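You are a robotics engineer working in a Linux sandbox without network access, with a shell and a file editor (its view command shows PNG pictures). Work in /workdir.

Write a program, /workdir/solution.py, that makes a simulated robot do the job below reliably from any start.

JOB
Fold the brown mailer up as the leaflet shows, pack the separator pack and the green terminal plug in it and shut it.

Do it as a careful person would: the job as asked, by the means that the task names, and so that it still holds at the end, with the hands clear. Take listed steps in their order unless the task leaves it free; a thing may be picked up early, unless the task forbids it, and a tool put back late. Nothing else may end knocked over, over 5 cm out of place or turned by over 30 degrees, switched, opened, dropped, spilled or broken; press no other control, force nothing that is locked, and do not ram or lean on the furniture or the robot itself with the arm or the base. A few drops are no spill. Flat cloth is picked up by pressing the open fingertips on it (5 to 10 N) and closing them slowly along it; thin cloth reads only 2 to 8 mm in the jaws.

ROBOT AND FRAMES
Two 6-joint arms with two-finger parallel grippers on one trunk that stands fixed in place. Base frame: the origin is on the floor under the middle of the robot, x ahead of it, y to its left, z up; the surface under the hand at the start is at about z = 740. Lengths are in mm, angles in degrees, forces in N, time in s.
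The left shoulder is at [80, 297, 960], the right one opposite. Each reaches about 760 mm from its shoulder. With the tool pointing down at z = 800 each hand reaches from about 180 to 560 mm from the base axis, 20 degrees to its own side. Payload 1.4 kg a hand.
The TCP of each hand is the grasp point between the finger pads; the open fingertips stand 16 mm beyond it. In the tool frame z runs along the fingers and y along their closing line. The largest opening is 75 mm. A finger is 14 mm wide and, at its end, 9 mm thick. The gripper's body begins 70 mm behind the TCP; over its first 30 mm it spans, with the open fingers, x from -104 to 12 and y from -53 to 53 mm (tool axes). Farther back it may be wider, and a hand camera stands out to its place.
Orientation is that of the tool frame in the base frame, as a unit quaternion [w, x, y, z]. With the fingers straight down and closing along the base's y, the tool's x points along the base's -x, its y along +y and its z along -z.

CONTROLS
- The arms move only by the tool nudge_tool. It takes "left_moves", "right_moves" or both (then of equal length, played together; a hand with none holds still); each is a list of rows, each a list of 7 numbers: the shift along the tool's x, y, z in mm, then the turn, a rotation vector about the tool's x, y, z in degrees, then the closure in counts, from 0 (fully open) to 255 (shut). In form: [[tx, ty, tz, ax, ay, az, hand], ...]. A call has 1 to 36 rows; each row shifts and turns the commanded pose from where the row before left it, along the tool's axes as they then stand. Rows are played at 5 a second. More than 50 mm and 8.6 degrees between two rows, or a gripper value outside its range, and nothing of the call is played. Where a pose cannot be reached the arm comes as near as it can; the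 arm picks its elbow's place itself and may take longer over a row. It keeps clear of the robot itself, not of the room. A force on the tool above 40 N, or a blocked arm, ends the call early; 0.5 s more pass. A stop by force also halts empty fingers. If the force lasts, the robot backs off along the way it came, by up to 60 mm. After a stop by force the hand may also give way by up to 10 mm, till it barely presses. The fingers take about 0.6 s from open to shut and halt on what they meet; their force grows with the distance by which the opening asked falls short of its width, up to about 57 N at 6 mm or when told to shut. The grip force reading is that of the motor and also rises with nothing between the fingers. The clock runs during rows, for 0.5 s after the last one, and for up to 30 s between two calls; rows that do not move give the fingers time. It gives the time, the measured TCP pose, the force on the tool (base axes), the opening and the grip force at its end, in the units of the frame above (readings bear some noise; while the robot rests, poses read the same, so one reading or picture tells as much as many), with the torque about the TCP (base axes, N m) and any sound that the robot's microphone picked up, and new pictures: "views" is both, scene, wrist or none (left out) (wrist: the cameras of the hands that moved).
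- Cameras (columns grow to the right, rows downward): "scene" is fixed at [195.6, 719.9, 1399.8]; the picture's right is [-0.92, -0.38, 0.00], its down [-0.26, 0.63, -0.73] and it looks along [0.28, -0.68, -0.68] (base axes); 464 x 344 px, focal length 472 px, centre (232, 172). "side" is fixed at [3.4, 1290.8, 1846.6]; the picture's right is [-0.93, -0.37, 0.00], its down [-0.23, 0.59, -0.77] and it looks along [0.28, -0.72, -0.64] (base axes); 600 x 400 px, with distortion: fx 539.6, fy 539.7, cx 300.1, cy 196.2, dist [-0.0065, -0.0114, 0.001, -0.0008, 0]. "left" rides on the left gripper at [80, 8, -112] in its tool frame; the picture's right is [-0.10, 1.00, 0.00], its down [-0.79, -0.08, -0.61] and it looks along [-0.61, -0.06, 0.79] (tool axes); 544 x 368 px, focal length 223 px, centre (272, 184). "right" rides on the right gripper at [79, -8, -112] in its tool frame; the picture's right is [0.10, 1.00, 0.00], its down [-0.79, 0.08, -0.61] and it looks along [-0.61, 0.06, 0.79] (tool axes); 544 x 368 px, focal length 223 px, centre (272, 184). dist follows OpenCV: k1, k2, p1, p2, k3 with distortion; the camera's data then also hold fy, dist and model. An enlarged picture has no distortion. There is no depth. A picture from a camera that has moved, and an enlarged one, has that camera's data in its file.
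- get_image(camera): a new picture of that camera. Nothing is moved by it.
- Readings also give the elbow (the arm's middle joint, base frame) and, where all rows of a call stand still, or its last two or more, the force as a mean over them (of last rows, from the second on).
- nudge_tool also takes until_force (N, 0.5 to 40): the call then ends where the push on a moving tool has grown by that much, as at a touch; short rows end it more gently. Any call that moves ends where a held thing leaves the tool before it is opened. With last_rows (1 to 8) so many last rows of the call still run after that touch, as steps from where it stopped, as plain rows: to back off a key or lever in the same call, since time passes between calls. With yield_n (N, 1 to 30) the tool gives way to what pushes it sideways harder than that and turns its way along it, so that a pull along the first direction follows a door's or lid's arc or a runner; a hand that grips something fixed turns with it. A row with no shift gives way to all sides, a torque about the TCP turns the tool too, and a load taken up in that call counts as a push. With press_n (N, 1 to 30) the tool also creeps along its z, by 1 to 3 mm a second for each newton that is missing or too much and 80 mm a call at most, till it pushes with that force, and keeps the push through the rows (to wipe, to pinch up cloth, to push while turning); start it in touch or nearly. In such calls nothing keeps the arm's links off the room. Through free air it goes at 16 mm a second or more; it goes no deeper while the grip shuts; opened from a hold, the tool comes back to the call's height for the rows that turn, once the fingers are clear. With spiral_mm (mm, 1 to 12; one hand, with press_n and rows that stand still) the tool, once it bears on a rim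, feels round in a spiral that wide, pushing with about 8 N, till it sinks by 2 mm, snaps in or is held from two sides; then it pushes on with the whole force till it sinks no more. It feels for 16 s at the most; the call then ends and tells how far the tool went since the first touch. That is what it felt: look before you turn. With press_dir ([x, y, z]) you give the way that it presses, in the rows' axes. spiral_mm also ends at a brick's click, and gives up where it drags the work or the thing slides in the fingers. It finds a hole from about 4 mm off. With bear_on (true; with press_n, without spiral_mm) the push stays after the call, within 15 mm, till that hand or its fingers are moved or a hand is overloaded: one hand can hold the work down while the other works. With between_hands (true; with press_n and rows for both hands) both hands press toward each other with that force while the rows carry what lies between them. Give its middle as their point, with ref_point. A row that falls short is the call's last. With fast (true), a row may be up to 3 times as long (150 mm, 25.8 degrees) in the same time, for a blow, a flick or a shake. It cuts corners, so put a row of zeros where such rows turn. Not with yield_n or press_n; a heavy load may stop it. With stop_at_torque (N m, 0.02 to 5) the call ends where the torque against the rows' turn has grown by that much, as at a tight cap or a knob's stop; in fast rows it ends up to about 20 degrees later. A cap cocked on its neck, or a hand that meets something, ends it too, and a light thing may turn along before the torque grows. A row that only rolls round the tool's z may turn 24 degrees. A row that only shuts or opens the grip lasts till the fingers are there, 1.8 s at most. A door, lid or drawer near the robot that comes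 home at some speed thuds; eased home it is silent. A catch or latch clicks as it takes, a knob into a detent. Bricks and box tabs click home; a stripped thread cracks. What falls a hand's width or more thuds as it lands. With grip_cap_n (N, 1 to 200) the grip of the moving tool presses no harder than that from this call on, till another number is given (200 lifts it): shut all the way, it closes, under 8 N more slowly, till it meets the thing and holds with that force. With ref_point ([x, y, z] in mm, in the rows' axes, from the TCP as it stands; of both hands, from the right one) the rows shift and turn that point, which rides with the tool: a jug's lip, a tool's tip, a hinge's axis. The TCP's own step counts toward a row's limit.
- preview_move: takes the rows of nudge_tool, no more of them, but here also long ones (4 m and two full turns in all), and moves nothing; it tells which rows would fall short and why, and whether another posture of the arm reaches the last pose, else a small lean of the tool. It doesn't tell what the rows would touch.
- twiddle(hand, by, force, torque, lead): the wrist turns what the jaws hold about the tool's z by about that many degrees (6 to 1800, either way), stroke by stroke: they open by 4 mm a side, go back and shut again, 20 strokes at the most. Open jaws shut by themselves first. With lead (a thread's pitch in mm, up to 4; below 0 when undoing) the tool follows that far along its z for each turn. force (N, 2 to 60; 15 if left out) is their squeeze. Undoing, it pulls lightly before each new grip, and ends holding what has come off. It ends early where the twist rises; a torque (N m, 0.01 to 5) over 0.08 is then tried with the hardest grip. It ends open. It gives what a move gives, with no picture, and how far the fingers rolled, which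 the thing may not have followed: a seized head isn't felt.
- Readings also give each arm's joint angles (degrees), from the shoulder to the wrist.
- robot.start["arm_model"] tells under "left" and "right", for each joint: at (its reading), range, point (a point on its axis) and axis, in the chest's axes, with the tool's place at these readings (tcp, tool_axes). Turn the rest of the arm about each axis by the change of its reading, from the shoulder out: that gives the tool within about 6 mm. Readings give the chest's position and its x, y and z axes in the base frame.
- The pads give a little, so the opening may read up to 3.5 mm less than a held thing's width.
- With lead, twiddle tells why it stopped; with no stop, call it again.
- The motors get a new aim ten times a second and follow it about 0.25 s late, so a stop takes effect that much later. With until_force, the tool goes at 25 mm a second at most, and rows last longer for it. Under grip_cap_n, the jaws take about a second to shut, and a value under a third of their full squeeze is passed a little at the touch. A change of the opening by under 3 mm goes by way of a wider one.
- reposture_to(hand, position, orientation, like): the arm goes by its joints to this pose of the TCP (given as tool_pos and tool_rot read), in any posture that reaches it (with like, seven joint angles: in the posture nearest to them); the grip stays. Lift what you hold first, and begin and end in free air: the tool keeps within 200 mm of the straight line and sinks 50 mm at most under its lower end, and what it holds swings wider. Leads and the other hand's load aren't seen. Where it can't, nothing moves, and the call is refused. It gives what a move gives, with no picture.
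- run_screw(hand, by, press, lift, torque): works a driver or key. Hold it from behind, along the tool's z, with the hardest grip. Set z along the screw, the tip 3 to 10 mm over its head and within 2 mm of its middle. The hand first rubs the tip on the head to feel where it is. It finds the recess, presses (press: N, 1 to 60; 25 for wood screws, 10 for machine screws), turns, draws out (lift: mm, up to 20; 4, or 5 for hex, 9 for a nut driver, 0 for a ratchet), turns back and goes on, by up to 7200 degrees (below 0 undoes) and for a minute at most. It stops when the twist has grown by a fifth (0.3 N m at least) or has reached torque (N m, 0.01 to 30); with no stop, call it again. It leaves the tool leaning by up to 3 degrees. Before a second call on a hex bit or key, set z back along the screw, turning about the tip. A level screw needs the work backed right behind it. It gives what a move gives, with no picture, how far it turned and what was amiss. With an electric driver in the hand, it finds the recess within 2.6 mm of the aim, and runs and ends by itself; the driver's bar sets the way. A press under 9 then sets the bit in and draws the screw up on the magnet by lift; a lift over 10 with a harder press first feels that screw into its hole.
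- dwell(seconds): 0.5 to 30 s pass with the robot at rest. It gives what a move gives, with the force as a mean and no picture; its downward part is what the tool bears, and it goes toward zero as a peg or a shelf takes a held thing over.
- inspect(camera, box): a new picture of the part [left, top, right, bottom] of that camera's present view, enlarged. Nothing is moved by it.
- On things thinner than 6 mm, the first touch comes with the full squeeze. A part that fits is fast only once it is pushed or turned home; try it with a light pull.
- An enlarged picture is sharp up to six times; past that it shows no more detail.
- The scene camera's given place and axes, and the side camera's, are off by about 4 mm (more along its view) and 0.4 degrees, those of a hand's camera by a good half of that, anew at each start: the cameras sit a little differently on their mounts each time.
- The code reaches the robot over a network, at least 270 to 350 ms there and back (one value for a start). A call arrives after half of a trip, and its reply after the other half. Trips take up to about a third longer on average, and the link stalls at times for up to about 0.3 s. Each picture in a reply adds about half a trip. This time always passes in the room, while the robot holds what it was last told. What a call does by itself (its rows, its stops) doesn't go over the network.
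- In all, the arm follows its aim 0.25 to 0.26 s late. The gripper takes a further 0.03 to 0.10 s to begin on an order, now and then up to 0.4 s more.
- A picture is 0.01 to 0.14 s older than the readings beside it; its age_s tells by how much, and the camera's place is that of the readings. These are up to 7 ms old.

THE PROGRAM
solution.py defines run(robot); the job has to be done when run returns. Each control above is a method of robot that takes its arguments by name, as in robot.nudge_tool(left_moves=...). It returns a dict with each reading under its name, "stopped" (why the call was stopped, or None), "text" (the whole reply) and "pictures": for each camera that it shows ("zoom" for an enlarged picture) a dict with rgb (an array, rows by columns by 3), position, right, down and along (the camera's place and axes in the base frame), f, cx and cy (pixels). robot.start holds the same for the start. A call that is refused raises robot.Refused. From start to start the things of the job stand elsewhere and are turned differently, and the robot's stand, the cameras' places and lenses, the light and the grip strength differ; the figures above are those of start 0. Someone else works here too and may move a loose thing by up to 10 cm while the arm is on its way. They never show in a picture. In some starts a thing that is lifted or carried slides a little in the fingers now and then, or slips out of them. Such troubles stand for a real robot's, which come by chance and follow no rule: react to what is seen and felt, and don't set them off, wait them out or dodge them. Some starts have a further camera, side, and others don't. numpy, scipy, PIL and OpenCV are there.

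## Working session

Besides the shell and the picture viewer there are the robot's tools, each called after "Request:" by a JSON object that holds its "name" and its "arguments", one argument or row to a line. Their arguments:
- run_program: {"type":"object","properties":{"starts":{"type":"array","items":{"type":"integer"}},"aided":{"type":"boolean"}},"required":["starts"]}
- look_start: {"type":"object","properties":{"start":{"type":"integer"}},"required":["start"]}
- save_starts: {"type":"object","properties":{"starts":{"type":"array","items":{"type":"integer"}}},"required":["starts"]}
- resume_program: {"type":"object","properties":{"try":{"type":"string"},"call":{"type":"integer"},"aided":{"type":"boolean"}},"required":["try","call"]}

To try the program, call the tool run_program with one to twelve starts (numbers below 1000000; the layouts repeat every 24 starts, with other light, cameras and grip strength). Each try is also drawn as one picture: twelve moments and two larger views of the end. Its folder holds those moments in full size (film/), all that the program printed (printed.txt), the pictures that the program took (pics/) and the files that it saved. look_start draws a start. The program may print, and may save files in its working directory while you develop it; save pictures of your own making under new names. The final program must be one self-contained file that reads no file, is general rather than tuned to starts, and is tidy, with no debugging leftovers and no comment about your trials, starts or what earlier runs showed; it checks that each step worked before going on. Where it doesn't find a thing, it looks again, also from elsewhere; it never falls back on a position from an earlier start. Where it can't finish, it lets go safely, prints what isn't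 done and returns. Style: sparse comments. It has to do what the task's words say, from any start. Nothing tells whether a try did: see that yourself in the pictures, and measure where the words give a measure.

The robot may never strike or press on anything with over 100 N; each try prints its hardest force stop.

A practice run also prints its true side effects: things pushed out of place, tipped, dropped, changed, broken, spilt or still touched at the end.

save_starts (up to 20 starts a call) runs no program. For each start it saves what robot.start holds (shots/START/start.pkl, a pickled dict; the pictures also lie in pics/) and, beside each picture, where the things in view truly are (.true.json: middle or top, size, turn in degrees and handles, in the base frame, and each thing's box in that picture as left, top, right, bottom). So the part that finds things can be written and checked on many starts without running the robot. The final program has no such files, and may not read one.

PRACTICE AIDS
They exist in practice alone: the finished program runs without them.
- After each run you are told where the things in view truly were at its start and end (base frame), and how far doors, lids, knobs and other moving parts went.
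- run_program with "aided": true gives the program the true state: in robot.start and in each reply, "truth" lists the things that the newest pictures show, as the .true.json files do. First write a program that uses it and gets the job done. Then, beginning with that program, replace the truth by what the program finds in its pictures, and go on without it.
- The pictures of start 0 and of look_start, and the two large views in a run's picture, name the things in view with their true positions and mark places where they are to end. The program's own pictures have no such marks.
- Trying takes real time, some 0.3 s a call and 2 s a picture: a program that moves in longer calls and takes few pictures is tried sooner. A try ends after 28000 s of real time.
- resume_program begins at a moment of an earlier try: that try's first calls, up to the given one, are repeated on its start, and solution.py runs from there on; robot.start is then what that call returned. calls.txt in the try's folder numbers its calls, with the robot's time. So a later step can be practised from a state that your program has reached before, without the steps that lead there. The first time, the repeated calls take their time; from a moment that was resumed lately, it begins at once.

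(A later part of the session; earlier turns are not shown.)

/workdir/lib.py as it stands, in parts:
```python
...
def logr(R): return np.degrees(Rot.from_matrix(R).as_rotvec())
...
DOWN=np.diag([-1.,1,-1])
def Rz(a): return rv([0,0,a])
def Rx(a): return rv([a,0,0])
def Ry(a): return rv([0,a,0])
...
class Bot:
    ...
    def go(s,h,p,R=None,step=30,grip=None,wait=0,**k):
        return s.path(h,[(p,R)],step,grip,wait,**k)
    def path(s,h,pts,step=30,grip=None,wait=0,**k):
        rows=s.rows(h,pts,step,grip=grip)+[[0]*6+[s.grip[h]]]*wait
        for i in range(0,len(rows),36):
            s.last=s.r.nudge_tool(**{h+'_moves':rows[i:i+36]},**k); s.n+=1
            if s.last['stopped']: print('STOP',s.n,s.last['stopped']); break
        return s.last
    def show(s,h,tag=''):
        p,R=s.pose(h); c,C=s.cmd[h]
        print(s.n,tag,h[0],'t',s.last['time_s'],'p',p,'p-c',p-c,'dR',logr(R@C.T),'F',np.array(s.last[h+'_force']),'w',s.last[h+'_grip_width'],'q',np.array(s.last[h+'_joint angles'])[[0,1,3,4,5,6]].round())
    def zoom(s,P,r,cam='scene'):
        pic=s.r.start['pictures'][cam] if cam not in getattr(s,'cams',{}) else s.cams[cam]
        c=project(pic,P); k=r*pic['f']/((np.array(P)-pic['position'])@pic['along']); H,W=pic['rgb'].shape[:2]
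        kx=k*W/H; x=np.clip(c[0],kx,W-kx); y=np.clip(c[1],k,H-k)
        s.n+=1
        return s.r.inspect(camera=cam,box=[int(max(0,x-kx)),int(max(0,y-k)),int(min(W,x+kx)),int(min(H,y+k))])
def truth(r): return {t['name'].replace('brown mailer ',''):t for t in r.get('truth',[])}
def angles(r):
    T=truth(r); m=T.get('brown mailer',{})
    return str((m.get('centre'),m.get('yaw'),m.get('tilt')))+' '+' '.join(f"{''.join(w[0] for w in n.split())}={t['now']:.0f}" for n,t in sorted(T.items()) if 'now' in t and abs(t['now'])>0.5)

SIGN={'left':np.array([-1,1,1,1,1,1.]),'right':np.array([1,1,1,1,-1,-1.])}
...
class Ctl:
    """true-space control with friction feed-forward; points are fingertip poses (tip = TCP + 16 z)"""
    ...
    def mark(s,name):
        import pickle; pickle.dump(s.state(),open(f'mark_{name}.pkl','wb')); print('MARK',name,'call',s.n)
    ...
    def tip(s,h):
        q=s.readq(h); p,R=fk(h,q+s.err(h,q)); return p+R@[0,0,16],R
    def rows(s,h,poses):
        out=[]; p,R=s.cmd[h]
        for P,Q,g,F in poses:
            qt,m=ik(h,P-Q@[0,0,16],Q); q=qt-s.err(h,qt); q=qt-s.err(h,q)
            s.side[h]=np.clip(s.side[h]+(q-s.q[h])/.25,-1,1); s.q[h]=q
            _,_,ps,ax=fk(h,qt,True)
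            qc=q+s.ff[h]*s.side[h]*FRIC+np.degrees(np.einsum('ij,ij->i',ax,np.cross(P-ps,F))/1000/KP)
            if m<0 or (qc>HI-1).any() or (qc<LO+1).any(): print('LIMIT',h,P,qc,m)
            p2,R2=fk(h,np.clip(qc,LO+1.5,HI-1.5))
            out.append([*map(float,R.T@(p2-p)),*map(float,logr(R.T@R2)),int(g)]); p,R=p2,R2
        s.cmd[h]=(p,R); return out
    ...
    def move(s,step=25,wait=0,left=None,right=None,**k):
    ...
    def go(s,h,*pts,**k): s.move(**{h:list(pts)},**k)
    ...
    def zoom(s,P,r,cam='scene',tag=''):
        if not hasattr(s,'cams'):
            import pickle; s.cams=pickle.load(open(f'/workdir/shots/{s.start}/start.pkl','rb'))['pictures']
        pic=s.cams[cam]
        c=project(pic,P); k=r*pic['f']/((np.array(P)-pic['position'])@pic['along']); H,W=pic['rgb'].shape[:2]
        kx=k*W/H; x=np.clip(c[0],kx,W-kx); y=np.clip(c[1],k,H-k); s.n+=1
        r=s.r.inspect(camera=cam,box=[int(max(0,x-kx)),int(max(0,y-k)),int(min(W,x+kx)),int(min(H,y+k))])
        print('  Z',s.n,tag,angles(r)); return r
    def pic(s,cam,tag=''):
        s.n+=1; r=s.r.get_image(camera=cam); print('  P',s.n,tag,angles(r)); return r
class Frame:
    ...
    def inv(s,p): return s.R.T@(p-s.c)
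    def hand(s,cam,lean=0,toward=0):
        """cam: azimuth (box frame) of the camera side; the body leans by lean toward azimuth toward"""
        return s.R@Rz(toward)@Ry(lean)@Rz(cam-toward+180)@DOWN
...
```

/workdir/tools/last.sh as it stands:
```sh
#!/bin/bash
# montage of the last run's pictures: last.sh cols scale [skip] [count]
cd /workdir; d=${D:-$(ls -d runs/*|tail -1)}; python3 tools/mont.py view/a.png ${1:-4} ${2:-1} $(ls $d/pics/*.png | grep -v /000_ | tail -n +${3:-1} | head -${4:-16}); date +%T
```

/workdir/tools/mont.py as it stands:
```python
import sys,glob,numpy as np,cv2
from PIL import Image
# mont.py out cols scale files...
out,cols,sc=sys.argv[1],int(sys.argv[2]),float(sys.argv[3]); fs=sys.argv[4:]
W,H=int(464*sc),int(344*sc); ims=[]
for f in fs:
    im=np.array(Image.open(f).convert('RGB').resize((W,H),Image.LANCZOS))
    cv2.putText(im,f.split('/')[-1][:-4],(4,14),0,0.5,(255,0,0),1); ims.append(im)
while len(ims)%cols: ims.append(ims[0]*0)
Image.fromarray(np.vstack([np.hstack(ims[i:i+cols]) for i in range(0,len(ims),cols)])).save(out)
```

Request:
{"name": "run_program", "arguments": {
  "starts": [22],
  "aided": true
}}

```text
start 22: the program ran to its end; ended at 30 s after 17 calls; force stops 0; side effects: none; picture: runs/019_start22/film.png
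truly, at the start (base frame, mm): brown mailer middle [365.0, -53.0, 741.0], turned -98.0 degrees; separator pack middle [488.0, 231.0, 749.0], turned 111.0 degrees; brown mailer inside top [369.0, -54.0, 742.0], turned -98.0 degrees; green terminal plug middle [605.0, -225.0, 749.0], turned -74.0 degrees; brown mailer left front ear middle [298.0, 64.0, 741.0], turned to -0.0 degrees (shut 90.0, open 0.0); brown mailer left wall top middle [385.0, 94.0, 741.0], turned to 0.0 degrees (shut 90.0, open 0.0); brown mailer left outer wall middle [381.0, 62.0, 741.0], turned to -0.0 degrees (shut 90.0, open 0.0); brown mailer left inner wall middle [389.0, 125.0, 741.0], turned to 0.0 degrees (shut 90.0, open 0.0); brown mailer front wall middle [283.0, -42.0, 741.0], turned to 0.0 degrees (shut 90.0, open 0.0); brown mailer left back ear middle [461.0, 42.0, 741.0], turned to 0.0 degrees (shut 90.0, open 0.0); brown mailer back wall middle [448.0, -64.0, 741.0], turned to -0.0 degrees (shut 90.0, open 0.0); brown mailer left lid wing middle [544.0, 23.0, 741.0], turned to 0.0 degrees (shut 90.0, open 0.0); brown mailer right front ear middle [269.0, -148.0, 741.0], turned to -0.0 degrees (shut 90.0, open 0.0); brown mailer right outer wall middle [349.0, -168.0, 741.0], turned to -0.0 degrees (shut 90.0, open 0.0); brown mailer lid middle [529.0, -76.0, 741.0], turned to -0.0 degrees (shut 90.0, open 0.0); brown mailer right inner wall middle [340.0, -231.0, 741.0], turned to 0.0 degrees (shut 90.0, open 0.0)
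truly, at the end (base frame, mm): brown mailer middle [381.0, -83.0, 741.0], turned -92.0 degrees; separator pack middle [488.0, 231.0, 749.0], turned 111.0 degrees; brown mailer inside top [385.0, -84.0, 742.0], turned -92.0 degrees; green terminal plug middle [605.0, -225.0, 749.0], turned -74.0 degrees; brown mailer right outer wall middle [377.0, -199.0, 741.0], turned to -0.0 degrees (shut 90.0, open 0.0); brown mailer front wall middle [298.0, -81.0, 741.0], turned to 0.1 degrees (shut 90.0, open 0.0); brown mailer back wall middle [465.0, -86.0, 741.0], turned to -0.0 degrees (shut 90.0, open 0.0); brown mailer right front ear middle [296.0, -187.0, 741.0], turned to 0.0 degrees (shut 90.0, open 0.0); brown mailer right back ear middle [460.0, -193.0, 741.0], turned to 0.0 degrees (shut 90.0, open 0.0); brown mailer right wall top middle [376.0, -232.0, 741.0], turned to 0.0 degrees (shut 90.0, open 0.0); brown mailer right inner wall middle [375.0, -263.0, 741.0], turned to 0.0 degrees (shut 90.0, open 0.0); brown mailer left outer wall middle [385.0, 32.0, 741.0], turned to 0.0 degrees (shut 90.0, open 0.0); brown mailer left front ear middle [303.0, 26.0, 741.0], turned to 0.0 degrees (shut 90.0, open 0.0); brown mailer left back ear middle [467.0, 21.0, 741.0], turned to 0.1 degrees (shut 90.0, open 0.0); brown mailer lid middle [547.0, -89.0, 741.0], turned to 0.0 degrees (shut 90.0, open 0.0); brown mailer right lid wing middle [545.0, -189.0, 741.0], turned to 0.0 degrees (shut 90.0, open 0.0)
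truly, parts that move: brown mailer left front ear turns from 90 (shut) to 0 (open) degrees: -0 at the start, -0 to -0 on the way, 0 at the end; brown mailer left wall top turns from 90 (shut) to 0 (open) degrees: 0 at the start, 0 to 0 on the way, 0 at the end; brown mailer left outer wall turns from 90 (shut) to 0 (open) degrees: -0 at the start, -0 to 0.1 on the way, 0 at the end; brown mailer left inner wall turns from 90 (shut) to 0 (open) degrees: 0 at the start, 0 to 0 on the way, 0 at the end; brown mailer front wall turns from 90 (shut) to 0 (open) degrees: 0 at the start, 0 to 0.1 on the way, 0.1 at the end; brown mailer left back ear turns from 90 (shut) to 0 (open) degrees: 0 at the start, 0 to 0.1 on the way, 0.1 at the end; brown mailer back wall turns from 90 (shut) to 0 (open) degrees: -0 at the start, -0 to -0 on the way, -0 at the end; brown mailer left lid wing turns from 90 (shut) to 0 (open) degrees: 0 at the start, 0 to 0 on the way, 0 at the end
down r t 11.7 p [-1.1  1.3  3. ] e [-1.1  1.3  1. ] dR [ 0.1  0.1 -0. ] F [ 0.9 -0.4  2.4] w 75.0
drag r t 13.7 p [26.4 15.8 -1.3] e [-5.2  1.2 -3.3] dR [ 0.2  0.7 -0.7] F [-1.9  0.4  2.4] w 75.0
  P 5  ([365.0, -54.0, 741.0], -98.0, 0) 
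drag r t 16.1 p [56.9 24.4 -1.1] e [-6.4 -4.7 -3.1] dR [-1.   0.2 -0.6] F [-3.9  0.6  3.9] w 74.8
  P 7  ([370.0, -67.0, 741.0], -95.0, 0) 
  P 9  ([370.0, -67.0, 741.0], -95.0, 0) 
down r t 23.0 p [ 1.3  0.2 -1.4] e [ 1.3  0.2 -3.4] dR [ 0.2  0.  -0.2] F [ 0.4 -0.2  4.8] w 74.7
drag r t 25.0 p [20.4  6.5 -2. ] e [-5.3 -3.3 -4. ] dR [-0.3  0.6 -0.7] F [-1.  -1.1  2.2] w 74.6
  P 13  ([373.0, -73.0, 741.0], -94.0, 0) 
drag r t 27.4 p [43.1  9.  -1.2] e [ -8.4 -10.6  -3.2] dR [-1.7  0.3 -0.5] F [-3.8 -0.1  6.8] w 74.8
  P 15  ([381.0, -83.0, 741.0], -92.0, 0) 
  P 17  ([381.0, -83.0, 741.0], -92.0, 0)
```

```bash
cd /workdir && cat > solution.py <<'E'
import sys,time,pickle; sys.path.insert(0,'/workdir')
from lib import *
def run(robot):
    c=Ctl(robot,{h:pickle.load(open(f'/workdir/cal22_{h}.pkl','rb')) for h in SIGN}); c.start=22
    B=Frame([365,-53.3],-98.0); h='right'
    c.move(left=[(B(-300,0,200),)])
    def flick(B,u,v,L,cap,name,lean=20,top=35):
        def H(a): return B.R@Ry(-a)@Rx(lean)@Rz(90)@DOWN
        sg=np.sign((H(0)@[0,1,0])@(B.R@[1,0,0])); tx=5*np.sign(lean); far=u+L+4-75
        def R(z,a,w,g,F=(0,0,0)): return (B(far,v,z)-H(a)@[tx,-sg*w/2,0],H(a),g,B.R@np.array(F,float))
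        def show(t):
            p,Q=c.tip(h); w=c.last['right_grip_width']
            print(t,B.inv(p+Q@[tx,sg*w/2,0]),B.inv(p+Q@[tx,-sg*w/2,0]),B.R.T@c.last['right_force'],w,c.last['right_grip_force'],angles(c.last))
        c.ff[h]=1
        c.go(h,R(40,-1.8,75,0),R(5,-1.8,75,0),step=15,wait=1,grip_cap_n=200); c.settle(h)
        c.ff[h]=0
        c.go(h,R(0,-1.8,75,0,(0,0,-14)),wait=1); show('down')
        g=255; c.go(h,R(0,-1.8,71,g,(0,0,-14)),wait=6,grip_cap_n=cap); show('shut')
        w=c.last['right_grip_width']
        c.go(h,*[R(0,k,w-k*.09,g,(0,0,-14)) for k in np.arange(5,top+1,5)],views='wrist'); show(top)
        c.go(h,R(0,top,75,0,(0,0,-12)),wait=2); c.go(h,R(50,top,75,0)); r=c.pic('scene')
        m=truth(r)['brown mailer']; return Frame(m['centre'],m['yaw']),truth(r)[name]['now']
    def law(B,u,v,L):
        def H(a): return B.hand(-90,90-a,0)
        def arc(a,r=L-17): return B(u+r*np.cos(np.radians(a)),v,1+r*np.sin(np.radians(a)))
        n=B.R@Ry(-35)@[0,0,1]; c.ff[h]=1
        c.go(h,(B(u+L+12,v,60),H(35),150),(B(u+L+12,v,8)+n*19.5,),wait=1,grip_cap_n=200); c.settle(h); c.show(h,'pre',B)
        c.go(h,(B(u+L+8,v,1)+n*19.5,),(B(u+L-15,v,1)+n*19.5,),step=8); c.show(h,'under',B)
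        c.go(h,(arc(35),H(35),255),step=8,wait=3)
        last=35; Z=lambda t: c.zoom(B(u,v,30),130,tag=t)
        for a in (35,60,90,110,125):
            c.go(h,*[(arc(k),H(k),255) for k in np.arange(a,last-1,-5)[::-1]],wait=2); c.show(h,a,B); Z('held'); c.n+=1; print('     w',angles(robot.get_image(camera=h)))
            c.go(h,(None,None,0 if a>40 else 130),wait=4); Z('open'); c.n+=1; print('     w',angles(robot.get_image(camera=h)))
            if a==90:
                c.go(h,(None,None,255),wait=4); robot.dwell(seconds=20); c.n+=1; c.go(h,(None,None,0),wait=4); Z('after hold')
            if a<125: c.go(h,(None,None,255),wait=4)
            last=a
        c.go(h,(B(u,v,120),H(100)))
    for cap in (4,7,10):
        B,a=flick(B,83.4,78,49.3,cap,'right back ear')
        if a>8: break
    for cap in (6,8,10):
        B,b=flick(B,150.6,0,58.2,cap,'right inner wall')
        if b>4: break
    c.mark('a')
    if b>4: law(B,148,0,60)
E
```

```text
(no output)
```

Request:
{"name": "run_program", "arguments": {
  "starts": [22],
  "aided": true
}}

```text
start 22: the program ran to its end; ended at 146 s after 82 calls; force stops 0; side effects: none; picture: runs/020_start22/film.png
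truly, at the start (base frame, mm): brown mailer middle [365.0, -53.0, 741.0], turned -98.0 degrees; separator pack middle [488.0, 231.0, 749.0], turned 111.0 degrees; brown mailer inside top [369.0, -54.0, 742.0], turned -98.0 degrees; green terminal plug middle [605.0, -225.0, 749.0], turned -74.0 degrees; brown mailer left front ear middle [298.0, 64.0, 741.0], turned to -0.0 degrees (shut 90.0, open 0.0); brown mailer left wall top middle [385.0, 94.0, 741.0], turned to 0.0 degrees (shut 90.0, open 0.0); brown mailer left outer wall middle [381.0, 62.0, 741.0], turned to -0.0 degrees (shut 90.0, open 0.0); brown mailer left inner wall middle [389.0, 125.0, 741.0], turned to 0.0 degrees (shut 90.0, open 0.0); brown mailer front wall middle [283.0, -42.0, 741.0], turned to 0.0 degrees (shut 90.0, open 0.0); brown mailer left back ear middle [461.0, 42.0, 741.0], turned to 0.0 degrees (shut 90.0, open 0.0); brown mailer back wall middle [448.0, -64.0, 741.0], turned to -0.0 degrees (shut 90.0, open 0.0); brown mailer left lid wing middle [544.0, 23.0, 741.0], turned to 0.0 degrees (shut 90.0, open 0.0); brown mailer right front ear middle [269.0, -148.0, 741.0], turned to -0.0 degrees (shut 90.0, open 0.0); brown mailer right outer wall middle [349.0, -168.0, 741.0], turned to -0.0 degrees (shut 90.0, open 0.0); brown mailer lid middle [529.0, -76.0, 741.0], turned to -0.0 degrees (shut 90.0, open 0.0); brown mailer right inner wall middle [340.0, -231.0, 741.0], turned to 0.0 degrees (shut 90.0, open 0.0)
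truly, at the end (base frame, mm): brown mailer middle [374.0, -44.0, 741.0], turned -101.0 degrees; separator pack middle [488.0, 231.0, 749.0], turned 111.0 degrees; brown mailer inside top [378.0, -44.0, 742.0], turned -101.0 degrees; green terminal plug middle [605.0, -225.0, 749.0], turned -74.0 degrees; brown mailer right inner wall middle [339.0, -219.0, 749.0], turned to 12.3 degrees (shut 90.0, open 0.0); brown mailer right wall top middle [345.0, -189.0, 741.0], turned to 1.2 degrees (shut 90.0, open 0.0); brown mailer right outer wall middle [351.0, -157.0, 741.0], turned to 0.4 degrees (shut 90.0, open 0.0); brown mailer right back ear middle [434.0, -164.0, 741.0], turned to 0.9 degrees (shut 90.0, open 0.0); brown mailer right front ear middle [273.0, -133.0, 741.0], turned to -0.0 degrees (shut 90.0, open 0.0); brown mailer right lid wing middle [519.0, -174.0, 741.0], turned to 0.4 degrees (shut 90.0, open 0.0); brown mailer back wall middle [456.0, -60.0, 741.0], turned to -0.0 degrees (shut 90.0, open 0.0); brown mailer front wall middle [292.0, -27.0, 741.0], turned to 0.0 degrees (shut 90.0, open 0.0); brown mailer left inner wall middle [409.0, 133.0, 742.0], turned to 0.1 degrees (shut 90.0, open 0.0); brown mailer left wall top middle [403.0, 102.0, 742.0], turned to 0.1 degrees (shut 90.0, open 0.0); brown mailer lid middle [537.0, -76.0, 741.0], turned to 0.0 degrees (shut 90.0, open 0.0); brown mailer left outer wall middle [396.0, 70.0, 741.0], turned to 0.5 degrees (shut 90.0, open 0.0)
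truly, parts that move: brown mailer left front ear turns from 90 (shut) to 0 (open) degrees: -0 at the start, -0 to -0 on the way, -0 at the end; brown mailer left wall top turns from 90 (shut) to 0 (open) degrees: 0 at the start, 0 to 0.1 on the way, 0.1 at the end; brown mailer left outer wall turns from 90 (shut) to 0 (open) degrees: -0 at the start, -0 to 0.5 on the way, 0.5 at the end; brown mailer left inner wall turns from 90 (shut) to 0 (open) degrees: 0 at the start, 0 to 0.1 on the way, 0.1 at the end; brown mailer front wall turns from 90 (shut) to 0 (open) degrees: 0 at the start, 0 to 0 on the way, 0 at the end; brown mailer left back ear turns from 90 (shut) to 0 (open) degrees: 0 at the start, 0 to 0.3 on the way, 0.3 at the end; brown mailer back wall turns from 90 (shut) to 0 (open) degrees: -0 at the start, -0 to 1 on the way, -0 at the end; brown mailer left lid wing turns from 90 (shut) to 0 (open) degrees: 0 at the start, 0 to 0.2 on the way, 0.1 at the end
0, 741.0], -98.0, 0) rbe=1
down [214.   -3.7  -1.7] [139.5  -3.6   0.3] [-0.8 -0.9 13.9] 74.5 0.0 ([363.0, -62.0, 741.0], -98.0, 0) rbe=1
shut [209.5  -4.3  -1.4] [146.7  -3.9   0.1] [ 2.6  0.6 15. ] 62.8 8.2 ([362.0, -66.0, 741.0], -98.0, 0) rbe=1 riw=-1 rwt=1
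35 [189.5  -2.3  33.1] [140.8  -2.9   0.2] [ 4.9 -1.2 16.1] 58.8 4.7 ([360.0, -65.0, 741.0], -97.0, 0) rbe=1 riw=31 rwt=10
  P 36  ([361.0, -62.0, 741.0], -97.0, 0) rbe=1 riw=10
MARK a call 36
pre r t 75.3 p [209.    0.7  24. ] e [ 0.2  0.7 -0. ] dR [-0.  0. -0.] F [0.9 0.5 0.8] w 31.8
under r t 77.1 p [183.4  -3.2  14.4] e [ 1.6 -3.2 -2.6] dR [-0.5 -0.4  0.2] F [ 2.   1.5 -2.7] w 31.8
35 r t 80.3 p [180.1  -0.3  28.1] e [-3.1 -0.3  2.4] dR [-0.2  1.3 -0.5] F [ 0.8  1.7 -2.3] w 0.6
  Z 45 held ([373.0, -45.0, 742.0], -101.0, 1) bw=1 rbe=1 riw=23 row=3 rwt=7
     w ([373.0, -45.0, 742.0], -101.0, 1) bw=1 rbe=1 riw=23 row=3 rwt=7
  Z 48 open ([374.0, -44.0, 741.0], -101.0, 0) rbe=1 riw=12 rwt=1
     w ([374.0, -44.0, 741.0], -101.0, 0) rbe=1 riw=12 rwt=1
60 r t 88.5 p [169.    1.2  37.8] e [-0.5  1.2 -0.4] dR [0.1 0.2 0.2] F [ 1.2  3.9 -2. ] w 0.0
  Z 52 held ([374.0, -44.0, 741.0], -101.0, 0) rbe=1 riw=12 rwt=1
     w ([374.0, -44.0, 741.0], -101.0, 0) rbe=1 riw=12 rwt=1
  Z 55 open ([374.0, -44.0, 741.0], -101.0, 0) rbe=1 riw=12 rwt=1
     w ([374.0, -44.0, 741.0], -101.0, 0) rbe=1 riw=12 rwt=1
90 r t 97.2 p [148.5  -1.4  42.9] e [ 0.5 -1.4 -1.1] dR [-0.4 -0.2  0. ] F [ 2.  -4.5  0.1] w 0.0
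  Z 59 held ([374.0, -44.0, 741.0], -101.0, 0) rbe=1 riw=12 rwt=1
     w ([374.0, -44.0, 741.0], -101.0, 0) rbe=1 riw=12 rwt=1
  Z 62 open ([374.0, -44.0, 741.0], -101.0, 0) rbe=1 riw=12 rwt=1
     w ([374.0, -44.0, 741.0], -101.0, 0) rbe=1 riw=12 rwt=1
  Z 67 after hold ([374.0, -44.0, 741.0], -101.0, 0) rbe=1 riw=12 rwt=1
110 r t 131.1 p [133.7  -0.3  41.6] e [ 0.4 -0.3  0.2] dR [-0.2  0.1 -0. ] F [ 3.1 -4.   0.7] w 0.2
  Z 70 held ([374.0, -44.0, 741.0], -101.0, 0) rbe=1 riw=12 rwt=1
     w ([374.0, -44.0, 741.0], -101.0, 0) rbe=1 riw=12 rwt=1
  Z 73 open ([374.0, -44.0, 741.0], -101.0, 0) rbe=1 riw=12 rwt=1
     w ([374.0, -44.0, 741.0], -101.0, 0) rbe=1 riw=12 rwt=1
125 r t 139.2 p [123.5   0.   36.4] e [0.2 0.  0.2] dR [0.1 0.1 0.1] F [ 5.3 -4.6  0.5] w 0.2
  Z 77 held ([374.0, -44.0, 741.0], -101.0, 0) rbe=1 riw=12 rwt=1
     w ([374.0, -44.0, 741.0], -101.0, 0) rbe=1 riw=12 rwt=1
  Z 80 open ([374.0, -44.0, 741.0], -101.0, 0) rbe=1 riw=12 rwt=1
     w ([374.0, -44.0, 741.0], -101.0, 0) rbe=1 riw=12 rwt=1
```

```bash
cd /workdir && head -14 runs/020_start22/printed.txt; tools/last.sh 4 .6 1 12
```

```text
down [139.   71.2  -4.9] [64.2 71.4 -3.2] [ 0.8 -0.4 11.6] 74.9 0.0 ([365.0, -53.0, 741.0], -98.0, 0) 
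shut [136.9  70.9  -4.9] [64.5 71.1 -3.1] [ 0.9 -0.9 12.3] 72.4 2.6 ([365.0, -54.0, 741.0], -98.0, 0) 
35 [100.6  72.   21.2] [63.2 71.1 -1.3] [ 3.5 -2.7 12.7] 43.7 0.1 ([365.0, -55.0, 741.0], -98.0, 0) 
  P 12  ([365.0, -55.0, 741.0], -98.0, 0) 
down [140.1  72.8  -5. ] [65.2 73.1 -3.3] [ 0.2  0.4 12. ] 74.9 0.1 ([365.0, -55.0, 741.0], -98.0, 0) 
shut [134.2  72.4  -5.2] [69.2 72.7 -3.5] [ 1.7 -1.2 12.7] 65.0 5.2 ([364.0, -58.0, 741.0], -98.0, 0) 
35 [102.3  73.4  20.7] [67.2 72.6 -1.5] [ 3.4 -2.2 13.1] 41.5 0.2 ([364.0, -59.0, 741.0], -98.0, 0) 
  P 20  ([364.0, -59.0, 741.0], -98.0, 0) 
down [139.1  73.7  -4.9] [64.7 74.  -3. ] [-1.   1.1 12.6] 74.4 0.0 ([364.0, -59.0, 741.0], -98.0, 0) 
shut [134.1  72.9  -5.1] [68.8 73.  -3.5] [ 0.7  0.2 13. ] 65.3 6.5 ([363.0, -63.0, 741.0], -98.0, 0) 
35 [100.5  73.2  19.4] [68.1 72.8 -1.4] [ 4.5 -0.9 10.7] 38.5 0.1 ([363.0, -63.0, 741.0], -98.0, 0) rbe=1
  P 28  ([363.0, -62.0, 741.0], -98.0, 0) rbe=1
down [214.   -3.7  -1.7] [139.5  -3.6   0.3] [-0.8 -0.9 13.9] 74.5 0.0 ([363.0, -62.0, 741.0], -98.0, 0) rbe=1
shut [209.5  -4.3  -1.4] [146.7  -3.9   0.1] [ 2.6  0.6 15. ] 62.8 8.2 ([362.0, -66.0, 741.0], -98.0, 0) rbe=1 riw=-1 rwt=1
08:23:37
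```

View /workdir/view/a.png

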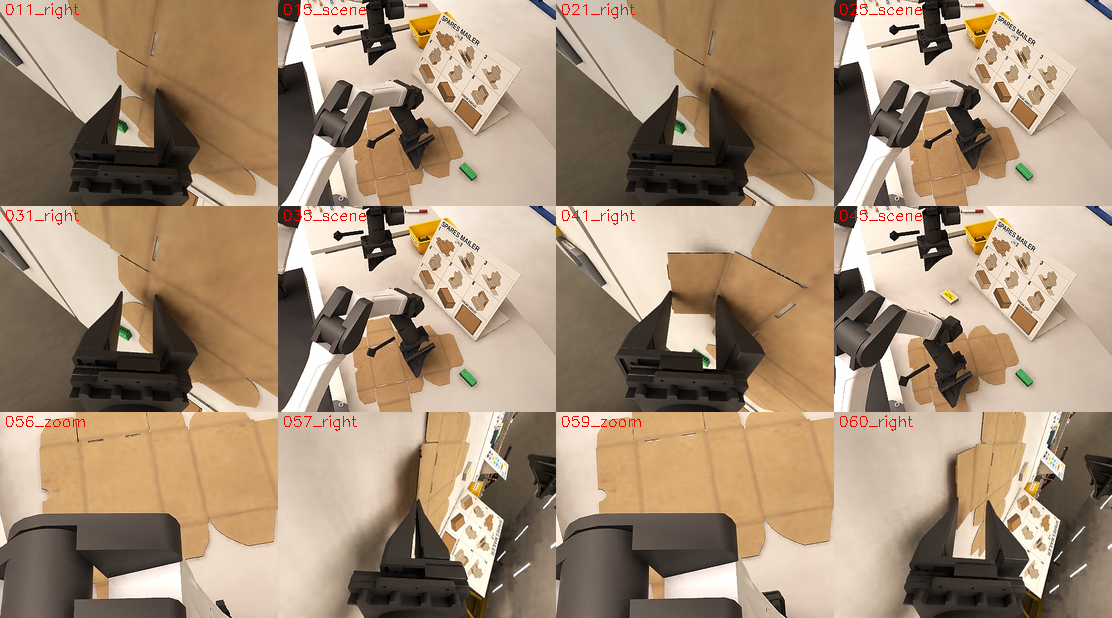

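```bash
cd /workdir && cat > solution.py <<'E'
import sys,time,pickle; sys.path.insert(0,'/workdir')
from lib import *
def run(robot):
    c=Ctl(robot,{h:pickle.load(open(f'/workdir/cal22_{h}.pkl','rb')) for h in SIGN}); c.start=22
    B=Frame([365,-53.3],-98.0); h='right'
    c.move(left=[(B(-300,0,200),)],right=[(B(120,0,80),B.R@Rz(90)@DOWN)],views='wrist')
    def flick(B,u,v,L,names,lean,pre,cap,N,pull,z0=-1):
        def H(a): return B.R@Ry(-a)@Rx(lean)@Rz(90)@DOWN
        sg=np.sign((H(0)@[0,1,0])@(B.R@[1,0,0])); tx=5*np.sign(lean); far=u+L+4-75
        def R(z,a,w,g,F=(0,0,0)): return (B(far,v,z)-H(a)@[tx,-sg*w/2,0],H(a),g,B.R@np.array(F,float))
        def st():
            p,Q=c.tip(h); w=c.last['right_grip_width']; T=truth(c.last); m=T['brown mailer']; b=Frame(m['centre'],m['yaw'])
            a=b.inv(p+Q@[tx,sg*w/2,0]); f=b.inv(p+Q@[tx,-sg*w/2,0])
            return f"n{a[0]-u-L:+.1f} f{f[0]-u:+.0f} dz{a[2]-f[2]:+.1f} g{c.last['right_grip_force']:.0f} A{sum(T[n]['now'] for n in names):.0f}"
        c.ff[h]=1
        c.go(h,R(20,pre,75,0),R(5+z0,pre,75,0),step=15,wait=1,grip_cap_n=200); c.settle(h,n=1)
        c.ff[h]=0
        c.go(h,R(z0,pre,75,0,(0,0,-N)),wait=1); o=[st()]
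        g=255; c.go(h,R(z0,pre,70,g,(-pull,0,-N)),wait=5,grip_cap_n=cap); o.append(st())
        w=c.last['right_grip_width']
        c.go(h,*[R(z0,k,w,g,(-pull,0,-N)) for k in (1,5,10,15)]); o.append(st())
        c.go(h,R(z0,15,w,g,(-pull,0,-N)),wait=3); o.append(st().split()[-1])
        c.go(h,R(z0,15,75,0,(0,0,-N)),wait=2,grip_cap_n=200); c.go(h,R(20,0,75,0)); o.append(st().split()[-1])
        print(names[0][6:9],(lean,pre,cap,N,pull),' | '.join(o))
        m=truth(c.last)['brown mailer']; return Frame(m['centre'],m['yaw'])
    for v in ((20,-1.8,7,14,0),(20,-1.8,7,24,0),(20,-4,10,24,0),(20,-1.8,3,14,4),(0,-1.8,7,20,0),(0,-4,10,24,0),(8,-2.5,8,20,0),(-15,-2.5,8,20,0),(-28,-2.5,8,20,0),(35,-2.5,8,20,0),(20,-2.5,15,28,0),(20,-2.5,5,20,6)):
        B=flick(B,83.4,78,49.3,['right back ear'],*v,z0=-3) if v[0]>-10 else B
        B=flick(B,150.6,0,58.2,['right inner wall','right wall top'],*v)
E
```

```text
(no output)
```

Request:
{"name": "run_program", "arguments": {
  "starts": [22],
  "aided": true
}}

```text
start 22: the program ran to its end; ended at 337 s after 176 calls; force stops 0; side effects: none; picture: runs/021_start22/film.png
truly, at the start (base frame, mm): brown mailer middle [365.0, -53.0, 741.0], turned -98.0 degrees; separator pack middle [488.0, 231.0, 749.0], turned 111.0 degrees; brown mailer inside top [369.0, -54.0, 742.0], turned -98.0 degrees; green terminal plug middle [605.0, -225.0, 749.0], turned -74.0 degrees; brown mailer left front ear middle [298.0, 64.0, 741.0], turned to -0.0 degrees (shut 90.0, open 0.0); brown mailer left wall top middle [385.0, 94.0, 741.0], turned to 0.0 degrees (shut 90.0, open 0.0); brown mailer left outer wall middle [381.0, 62.0, 741.0], turned to -0.0 degrees (shut 90.0, open 0.0); brown mailer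 left inner wall middle [389.0, 125.0, 741.0], turned to 0.0 degrees (shut 90.0, open 0.0); brown mailer front wall middle [283.0, -42.0, 741.0], turned to 0.0 degrees (shut 90.0, open 0.0); brown mailer left back ear middle [461.0, 42.0, 741.0], turned to 0.0 degrees (shut 90.0, open 0.0); brown mailer back wall middle [448.0, -64.0, 741.0], turned to -0.0 degrees (shut 90.0, open 0.0); brown mailer left lid wing middle [544.0, 23.0, 741.0], turned to 0.0 degrees (shut 90.0, open 0.0); brown mailer right front ear middle [269.0, -148.0, 741.0], turned to -0.0 degrees (shut 90.0, open 0.0); brown mailer right outer wall middle [349.0, -168.0, 741.0], turned to -0.0 degrees (shut 90.0, open 0.0); brown mailer lid middle [529.0, -76.0, 741.0], turned to -0.0 degrees (shut 90.0, open 0.0); brown mailer right inner wall middle [340.0, -231.0, 741.0], turned to 0.0 degrees (shut 90.0, open 0.0)
truly, at the end (base frame, mm): brown mailer middle [383.0, 85.0, 741.0], turned -97.0 degrees; separator pack middle [494.0, 247.0, 749.0], turned 108.0 degrees; brown mailer inside top [387.0, 84.0, 742.0], turned -97.0 degrees; green terminal plug middle [605.0, -225.0, 749.0], turned -74.0 degrees; brown mailer right inner wall middle [361.0, -94.0, 741.0], turned to -0.0 degrees (shut 90.0, open 0.0); brown mailer right back ear middle [451.0, -31.0, 743.0], turned to 4.7 degrees (shut 90.0, open 0.0); brown mailer right wall top middle [365.0, -62.0, 741.0], turned to 0.1 degrees (shut 90.0, open 0.0); brown mailer right outer wall middle [369.0, -30.0, 741.0], turned to 0.0 degrees (shut 90.0, open 0.0); brown mailer right lid wing middle [537.0, -35.0, 741.0], turned to 0.5 degrees (shut 90.0, open 0.0); brown mailer right front ear middle [289.0, -11.0, 741.0], turned to 0.1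 degrees (shut 90.0, open 0.0); brown mailer back wall middle [466.0, 74.0, 741.0], turned to -0.0 degrees (shut 90.0, open 0.0); brown mailer left wall top middle [402.0, 232.0, 741.0], turned to 0.0 degrees (shut 90.0, open 0.0); brown mailer left inner wall middle [406.0, 264.0, 741.0], turned to 0.0 degrees (shut 90.0, open 0.0); brown mailer left outer wall middle [398.0, 200.0, 741.0], turned to -0.0 degrees (shut 90.0, open 0.0); brown mailer lid middle [548.0, 64.0, 741.0], turned to 0.0 degrees (shut 90.0, open 0.0); brown mailer left back ear middle [478.0, 181.0, 741.0], turned to 0.7 degrees (shut 90.0, open 0.0)
truly, parts that move: brown mailer left front ear turns from 90 (shut) to 0 (open) degrees: -0 at the start, -0 to 0.1 on the way, 0.1 at the end; brown mailer left wall top turns from 90 (shut) to 0 (open) degrees: 0 at the start, 0 to 0 on the way, 0 at the end; brown mailer left outer wall turns from 90 (shut) to 0 (open) degrees: -0 at the start, -0 to -0 on the way, -0 at the end; brown mailer left inner wall turns from 90 (shut) to 0 (open) degrees: 0 at the start, 0 to 0 on the way, 0 at the end; brown mailer front wall turns from 90 (shut) to 0 (open) degrees: 0 at the start, 0 to 0.1 on the way, 0.1 at the end; brown mailer left back ear turns from 90 (shut) to 0 (open) degrees: 0 at the start, 0 to 0.7 on the way, 0.7 at the end; brown mailer back wall turns from 90 (shut) to 0 (open) degrees: -0 at the start, -0 to 0.2 on the way, -0 at the end; brown mailer left lid wing turns from 90 (shut) to 0 (open) degrees: 0 at the start, 0 to 0.2 on the way, 0.2 at the end
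9.6] -10.73197060304318
LIMIT right [360.1 -73.6 747.5] [31.3 87.5 33.2 76.3 88.8 39.6] -10.73197060304318
LIMIT right [360.1 -73.6 747.5] [31.3 87.5 33.2 76.3 88.8 39.6] -10.73197060304318
   >> ['stops so far: 1']
LIMIT right [358.5 -86.6 751. ] [30.  81.9 43.4 71.4 89.2 38.6] -5.858000713207701
LIMIT right [358.5 -86.6 751. ] [30.  81.9 43.4 71.4 89.2 38.6] -5.858000713207701
LIMIT right [358.5 -86.6 751. ] [30.  81.9 43.4 71.4 89.2 38.6] -5.858000713207701
   >> ['stops so far: 1']
LIMIT right [358.4 -87.  753.2] [29.2 77.5 49.  71.6 86.9 36.2] -1.8780357543516857
   >> ['stops so far: 1']
inn (-28, -2.5, 8, 20, 0) n-33.2 f-46 dz-21.4 g0 A0 | n-48.0 f-35 dz-13.5 g0 A0 | n-98.8 f-41 dz-0.0 g0 A0 | A0 | A0
   >> ['stops so far: 1']
   >> ['stops so far: 1']
   >> ['stops so far: 1']
   >> ['stops so far: 1']
   >> ['stops so far: 1']
   >> ['stops so far: 1']
   >> ['stops so far: 1']
bac (35, -2.5, 8, 20, 0) n+25.2 f+1 dz-10.8 g0 A5 | n+15.1 f+14 dz-7.1 g0 A5 | n-37.8 f-10 dz+0.5 g0 A5 | A5 | A5
   >> ['stops so far: 1']
   >> ['stops so far: 1']
   >> ['stops so far: 1']
   >> ['stops so far: 1']
   >> ['stops so far: 1']
   >> ['stops so far: 1']
   >> ['stops so far: 1']
inn (35, -2.5, 8, 20, 0) n+22.8 f+8 dz-12.7 g0 A0 | n+11.4 f+21 dz-8.2 g0 A0 | n-42.5 f-10 dz-0.7 g0 A0 | A0 | A0
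   >> ['stops so far: 1']
   >> ['stops so far: 1']
   >> ['stops so far: 1']
   >> ['stops so far: 1']
   >> ['stops so far: 1']
   >> ['stops so far: 1']
   >> ['stops so far: 1']
bac (20, -2.5, 15, 28, 0) n+29.6 f+5 dz-9.8 g0 A5 | n+19.6 f+18 dz-6.2 g0 A5 | n-55.3 f-24 dz-0.0 g0 A5 | A5 | A5
   >> ['stops so far: 1']
   >> ['stops so far: 1']
   >> ['stops so far: 1']
   >> ['stops so far: 1']
   >> ['stops so far: 1']
   >> ['stops so far: 1']
   >> ['stops so far: 1']
inn (20, -2.5, 15, 28, 0) n+25.2 f+10 dz-12.6 g0 A0 | n+14.0 f+23 dz-8.1 g0 A0 | n-53.7 f-14 dz-0.7 g0 A0 | A0 | A0
   >> ['stops so far: 1']
   >> ['stops so far: 1']
   >> ['stops so far: 1']
   >> ['stops so far: 1']
   >> ['stops so far: 1']
   >> ['stops so far: 1']
   >> ['stops so far: 1']
bac (20, -2.5, 5, 20, 6) n+13.0 f-11 dz-15.1 g0 A5 | n-33.1 f-28 dz-13.9 g0 A5 | n-100.8 f-68 dz-2.8 g0 A5 | A5 | A5
   >> ['stops so far: 1']
   >> ['stops so far: 1']
   >> ['stops so far: 1']
   >> ['stops so far: 1']
   >> ['stops so far: 1']
   >> ['stops so far: 1']
   >> ['stops so far: 1']
inn (20, -2.5, 5, 20, 6) n+12.0 f-3 dz-16.6 g0 A0 | n-31.1 f-17 dz-15.0 g0 A0 | n-96.8 f-58 dz-4.1 g0 A0 | A0 | A0
```

```bash
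cd /workdir && grep -v -e '^LIMIT' -e 'stops so far' runs/021_start22/printed.txt | head -18; grep -n -m3 LIMIT runs/021_start22/printed.txt
```

```text
bac (20, -1.8, 7, 14, 0) n+6.1 f-20 dz-2.0 g0 A0 | n-2.2 f-18 dz-1.5 g7 A0 | n-20.2 f-20 dz+11.7 g0 A0 | A0 | A0
inn (20, -1.8, 7, 14, 0) n+6.8 f-9 dz-2.0 g0 A0 | n-2.9 f-10 dz-1.4 g6 A1 | n-9.0 f-11 dz+15.7 g9 A19 | A19 | A1
bac (20, -1.8, 7, 24, 0) n+6.8 f-19 dz-1.7 g0 A0 | n-1.3 f-19 dz-1.5 g5 A0 | n-15.3 f-18 dz+11.9 g0 A4 | A4 | A4
inn (20, -1.8, 7, 24, 0) n+5.4 f-11 dz-2.1 g0 A0 | n-2.0 f-9 dz-1.6 g4 A0 | n-8.8 f-11 dz+14.3 g10 A17 | A17 | A1
bac (20, -4, 10, 24, 0) n+9.8 f-16 dz-3.8 g0 A4 | n-2.6 f-7 dz-1.7 g7 A4 | n-6.7 f-1 dz+11.0 g8 A21 | A21 | A5
inn (20, -4, 10, 24, 0) n+3.6 f-13 dz-5.2 g0 A0 | n-3.4 f+1 dz-1.9 g10 A0 | n-35.9 f+1 dz+4.7 g0 A0 | A0 | A0
bac (20, -1.8, 3, 14, 4) n+11.3 f-15 dz-0.9 g0 A5 | n-3.0 f-5 dz-3.2 g0 A5 | n-2.1 f+29 dz+2.1 g0 A8 | A7 | A5
inn (20, -1.8, 3, 14, 4) n+9.4 f-7 dz-0.9 g0 A0 | n-4.0 f+3 dz-3.6 g0 A0 | n-29.4 f+14 dz+1.6 g0 A0 | A0 | A0
bac (0, -1.8, 7, 20, 0) n+9.1 f-16 dz-0.6 g0 A5 | n-0.7 f-9 dz-0.4 g4 A6 | n-2.0 f+3 dz+8.7 g5 A18 | A18 | A6
inn (0, -1.8, 7, 20, 0) n+6.3 f-10 dz-1.0 g0 A1 | n+0.1 f-0 dz-0.7 g4 A1 | n-22.0 f+2 dz+7.0 g0 A0 | A0 | A0
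STOP 86 stopped in row 2 (right hand): the arm was blocked (hand on something outside); the commanded pose is now the measured one
bac (0, -4, 10, 24, 0) n+10.8 f-15 dz-2.5 g0 A6 | n+2.4 f-13 dz-1.8 g7 A6 | n-22.8 f-34 dz+2.7 g9 A18 | A18 | A8
inn (0, -4, 10, 24, 0) n-2.4 f-17 dz-17.2 g0 A0 | n-15.4 f-7 dz-11.4 g0 A0 | n-78.4 f-35 dz-1.0 g0 A0 | A0 | A0
bac (8, -2.5, 8, 20, 0) n+1.6 f-22 dz-14.6 g0 A8 | n-11.9 f-12 dz-9.3 g0 A8 | n-70.8 f-22 dz+0.0 g22 A8 | A8 | A8
inn (8, -2.5, 8, 20, 0) n-0.2 f-15 dz-16.4 g0 A0 | n-8.9 f-8 dz-12.6 g0 A0 | n-58.9 f-35 dz-2.2 g0 A0 | A0 | A0
inn (-15, -2.5, 8, 20, 0) n-19.9 f-34 dz-19.3 g0 A0 | n-33.5 f-24 dz-12.8 g0 A0 | n-94.5 f-36 dz+0.0 g19 A0 | A0 | A0
inn (-28, -2.5, 8, 20, 0) n-33.2 f-46 dz-21.4 g0 A0 | n-48.0 f-35 dz-13.5 g0 A0 | n-98.8 f-41 dz-0.0 g0 A0 | A0 | A0
bac (35, -2.5, 8, 20, 0) n+25.2 f+1 dz-10.8 g0 A5 | n+15.1 f+14 dz-7.1 g0 A5 | n-37.8 f-10 dz+0.5 g0 A5 | A5 | A5
11:LIMIT right [447.2 -24.7 742.7] [36.1 91.5 21.4 74.1 98.4 43.2] -14.034367919943648
12:LIMIT right [447.3 -24.1 745.4] [ 37.4  91.8  21.5  77.6 100.5  45.1] -26.43261951613708
13:LIMIT right [447.3 -24.1 745.4] [ 37.4  91.8  21.5  77.6 100.5  45.1] -26.43261951613708
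```

```bash
cd /workdir && python3 - <<'E'
s=open('lib.py').read()
s=s.replace("""            if s.last['stopped']: print('STOP',s.n,s.last['stopped']); break
        extra=[l for l in s.last['text'].split('\\n') if not l.startswith(('left','right','time','chest'))]
        if extra: print('   >>',extra)""","""            if s.last['stopped']: raise RuntimeError(s.last['stopped'])
        extra=[l for l in s.last['text'].split('\\n') if not l.startswith(('left','right','time','chest','stops so'))]
        if extra: print('   >>',extra)
        for h in seq:
            e=logr(s.tip(h)[1]@s.aim[h][1].T); d=s.tip(h)[0]-s.aim[h][0]
            if np.linalg.norm(e)>9 or np.linalg.norm(d)>22: raise RuntimeError(f'{h} off {d} {e} call {s.n}')""")
s=s.replace("print('LIMIT',h,P,qc,m)","raise RuntimeError(f'LIMIT {h} {P} {qc} {m}')")
open('lib.py','w').write(s)
E
cat > solution.py <<'E'
import sys,time,pickle; sys.path.insert(0,'/workdir')
from lib import *
def run(robot):
    c=Ctl(robot,{h:pickle.load(open(f'/workdir/cal22_{h}.pkl','rb')) for h in SIGN}); c.start=22
    B=Frame([365,-53.3],-98.0); h='right'
    c.move(left=[(B(-220,0,150),)])
    for lean,cap,u in ((20,7,45),(20,8,50),(20,8,55),(20,8,50)):
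        def H(a): return B.R@Rx(-a)@Ry(lean)@Rz(180)@DOWN
        sg=np.sign((H(0)@[0,1,0])@(B.R@[0,-1,0])); tx=5*np.sign(lean)
        def R(u,v,z,a,w,g,F=(0,0,0)): return (B(u,v,z)-H(a)@[tx,-sg*w/2,0],H(a),g,B.R@np.array(F,float))
        def show(t):
            p,Q=c.tip('right'); w=c.last['right_grip_width']
            print(t,B.inv(p+Q@[tx,sg*w/2,0]),B.inv(p+Q@[tx,-sg*w/2,0]),B.R.T@c.last['right_force'],w,c.last['right_grip_force'],angles(c.last))
        c.ff[h]=1
        c.go(h,R(u,-40,40,-1.3,75,0),R(u,-40,5,-1.3,75,0),step=15,wait=1,grip_cap_n=200); c.settle(h)
        c.ff[h]=0
        c.go(h,R(u,-40,1,-1.3,75,0,(0,0,-18)),wait=1); show('down')
        g=255; c.go(h,R(u,-40,1,-1.3,72,g,(0,0,-18)),wait=5,grip_cap_n=cap)
        show('shut')
        w=c.last['right_grip_width']; a=35
        c.go(h,*[R(u,-40,1,k,w-k*.07,g,(0,0,-16)) for k in (5,11,17,23,29,35)],views='wrist'); show(a)
        c.go(h,R(u,-40,1,a,75,0,(0,0,-12)),wait=2); c.go(h,R(u,-40,40,a,75,0)); r=c.pic('scene')
        m=truth(r)['brown mailer']; B=Frame(m['centre'],m['yaw'])
        a0=truth(r)['front wall']['now']
        if a0>7.5: break
    c.ff[h]=1
    HR=B.R@Rx(15)@Ry(30)@Rz(180)@DOWN; HL=B.hand(180,35,190); U=65
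    c.move(right=[(B(U,-122,70),HR,255)],grip_cap_n=200); c.move(left=[(B(-45,10,60),HL,255),(B(-45,10,8),)])
    c.ff['left']=0; c.go('left',(B(-45,10,2),None,None,(0,0,-15)),wait=1); c.show('left','hold',B)
    def arc(a,r=60): return B(U,-53.4-r*np.cos(np.radians(a)),1+r*np.sin(np.radians(a)))+B.R@[-4,-5,-10]
    c.go(h,(B(U,-124,6),),wait=1); c.settle(h); c.go(h,(B(U,-116,4),),step=8,views='wrist'); c.show(h,'under',B)
    last=a0+4
    for a in (30,45,60,90,110,125):
        c.go(h,*[(arc(k),) for k in np.arange(a,last,-8)[::-1]],wait=1); c.show(h,a,B); print('held',angles(c.last))
        if a==90:
            back=[(arc(k),) for k in np.arange(a,max(a-50,12),-8)]
            c.go(h,*back,wait=2); print('  back',angles(c.last)); c.go(h,*back[::-1],wait=1)
            c.last=robot.dwell(seconds=20); c.n+=1; print('held 20s',angles(c.last))
        c.go(h,*[(arc(k),) for k in np.arange(a,max(a-50,12),-8)],wait=2); print('  back',angles(c.last))
        last=max(a-50,12)
    c.pic('scene'); c.mark('a')
    for i in range(3): print(angles(robot.dwell(seconds=15)))
E
```

```text
(no output)
```

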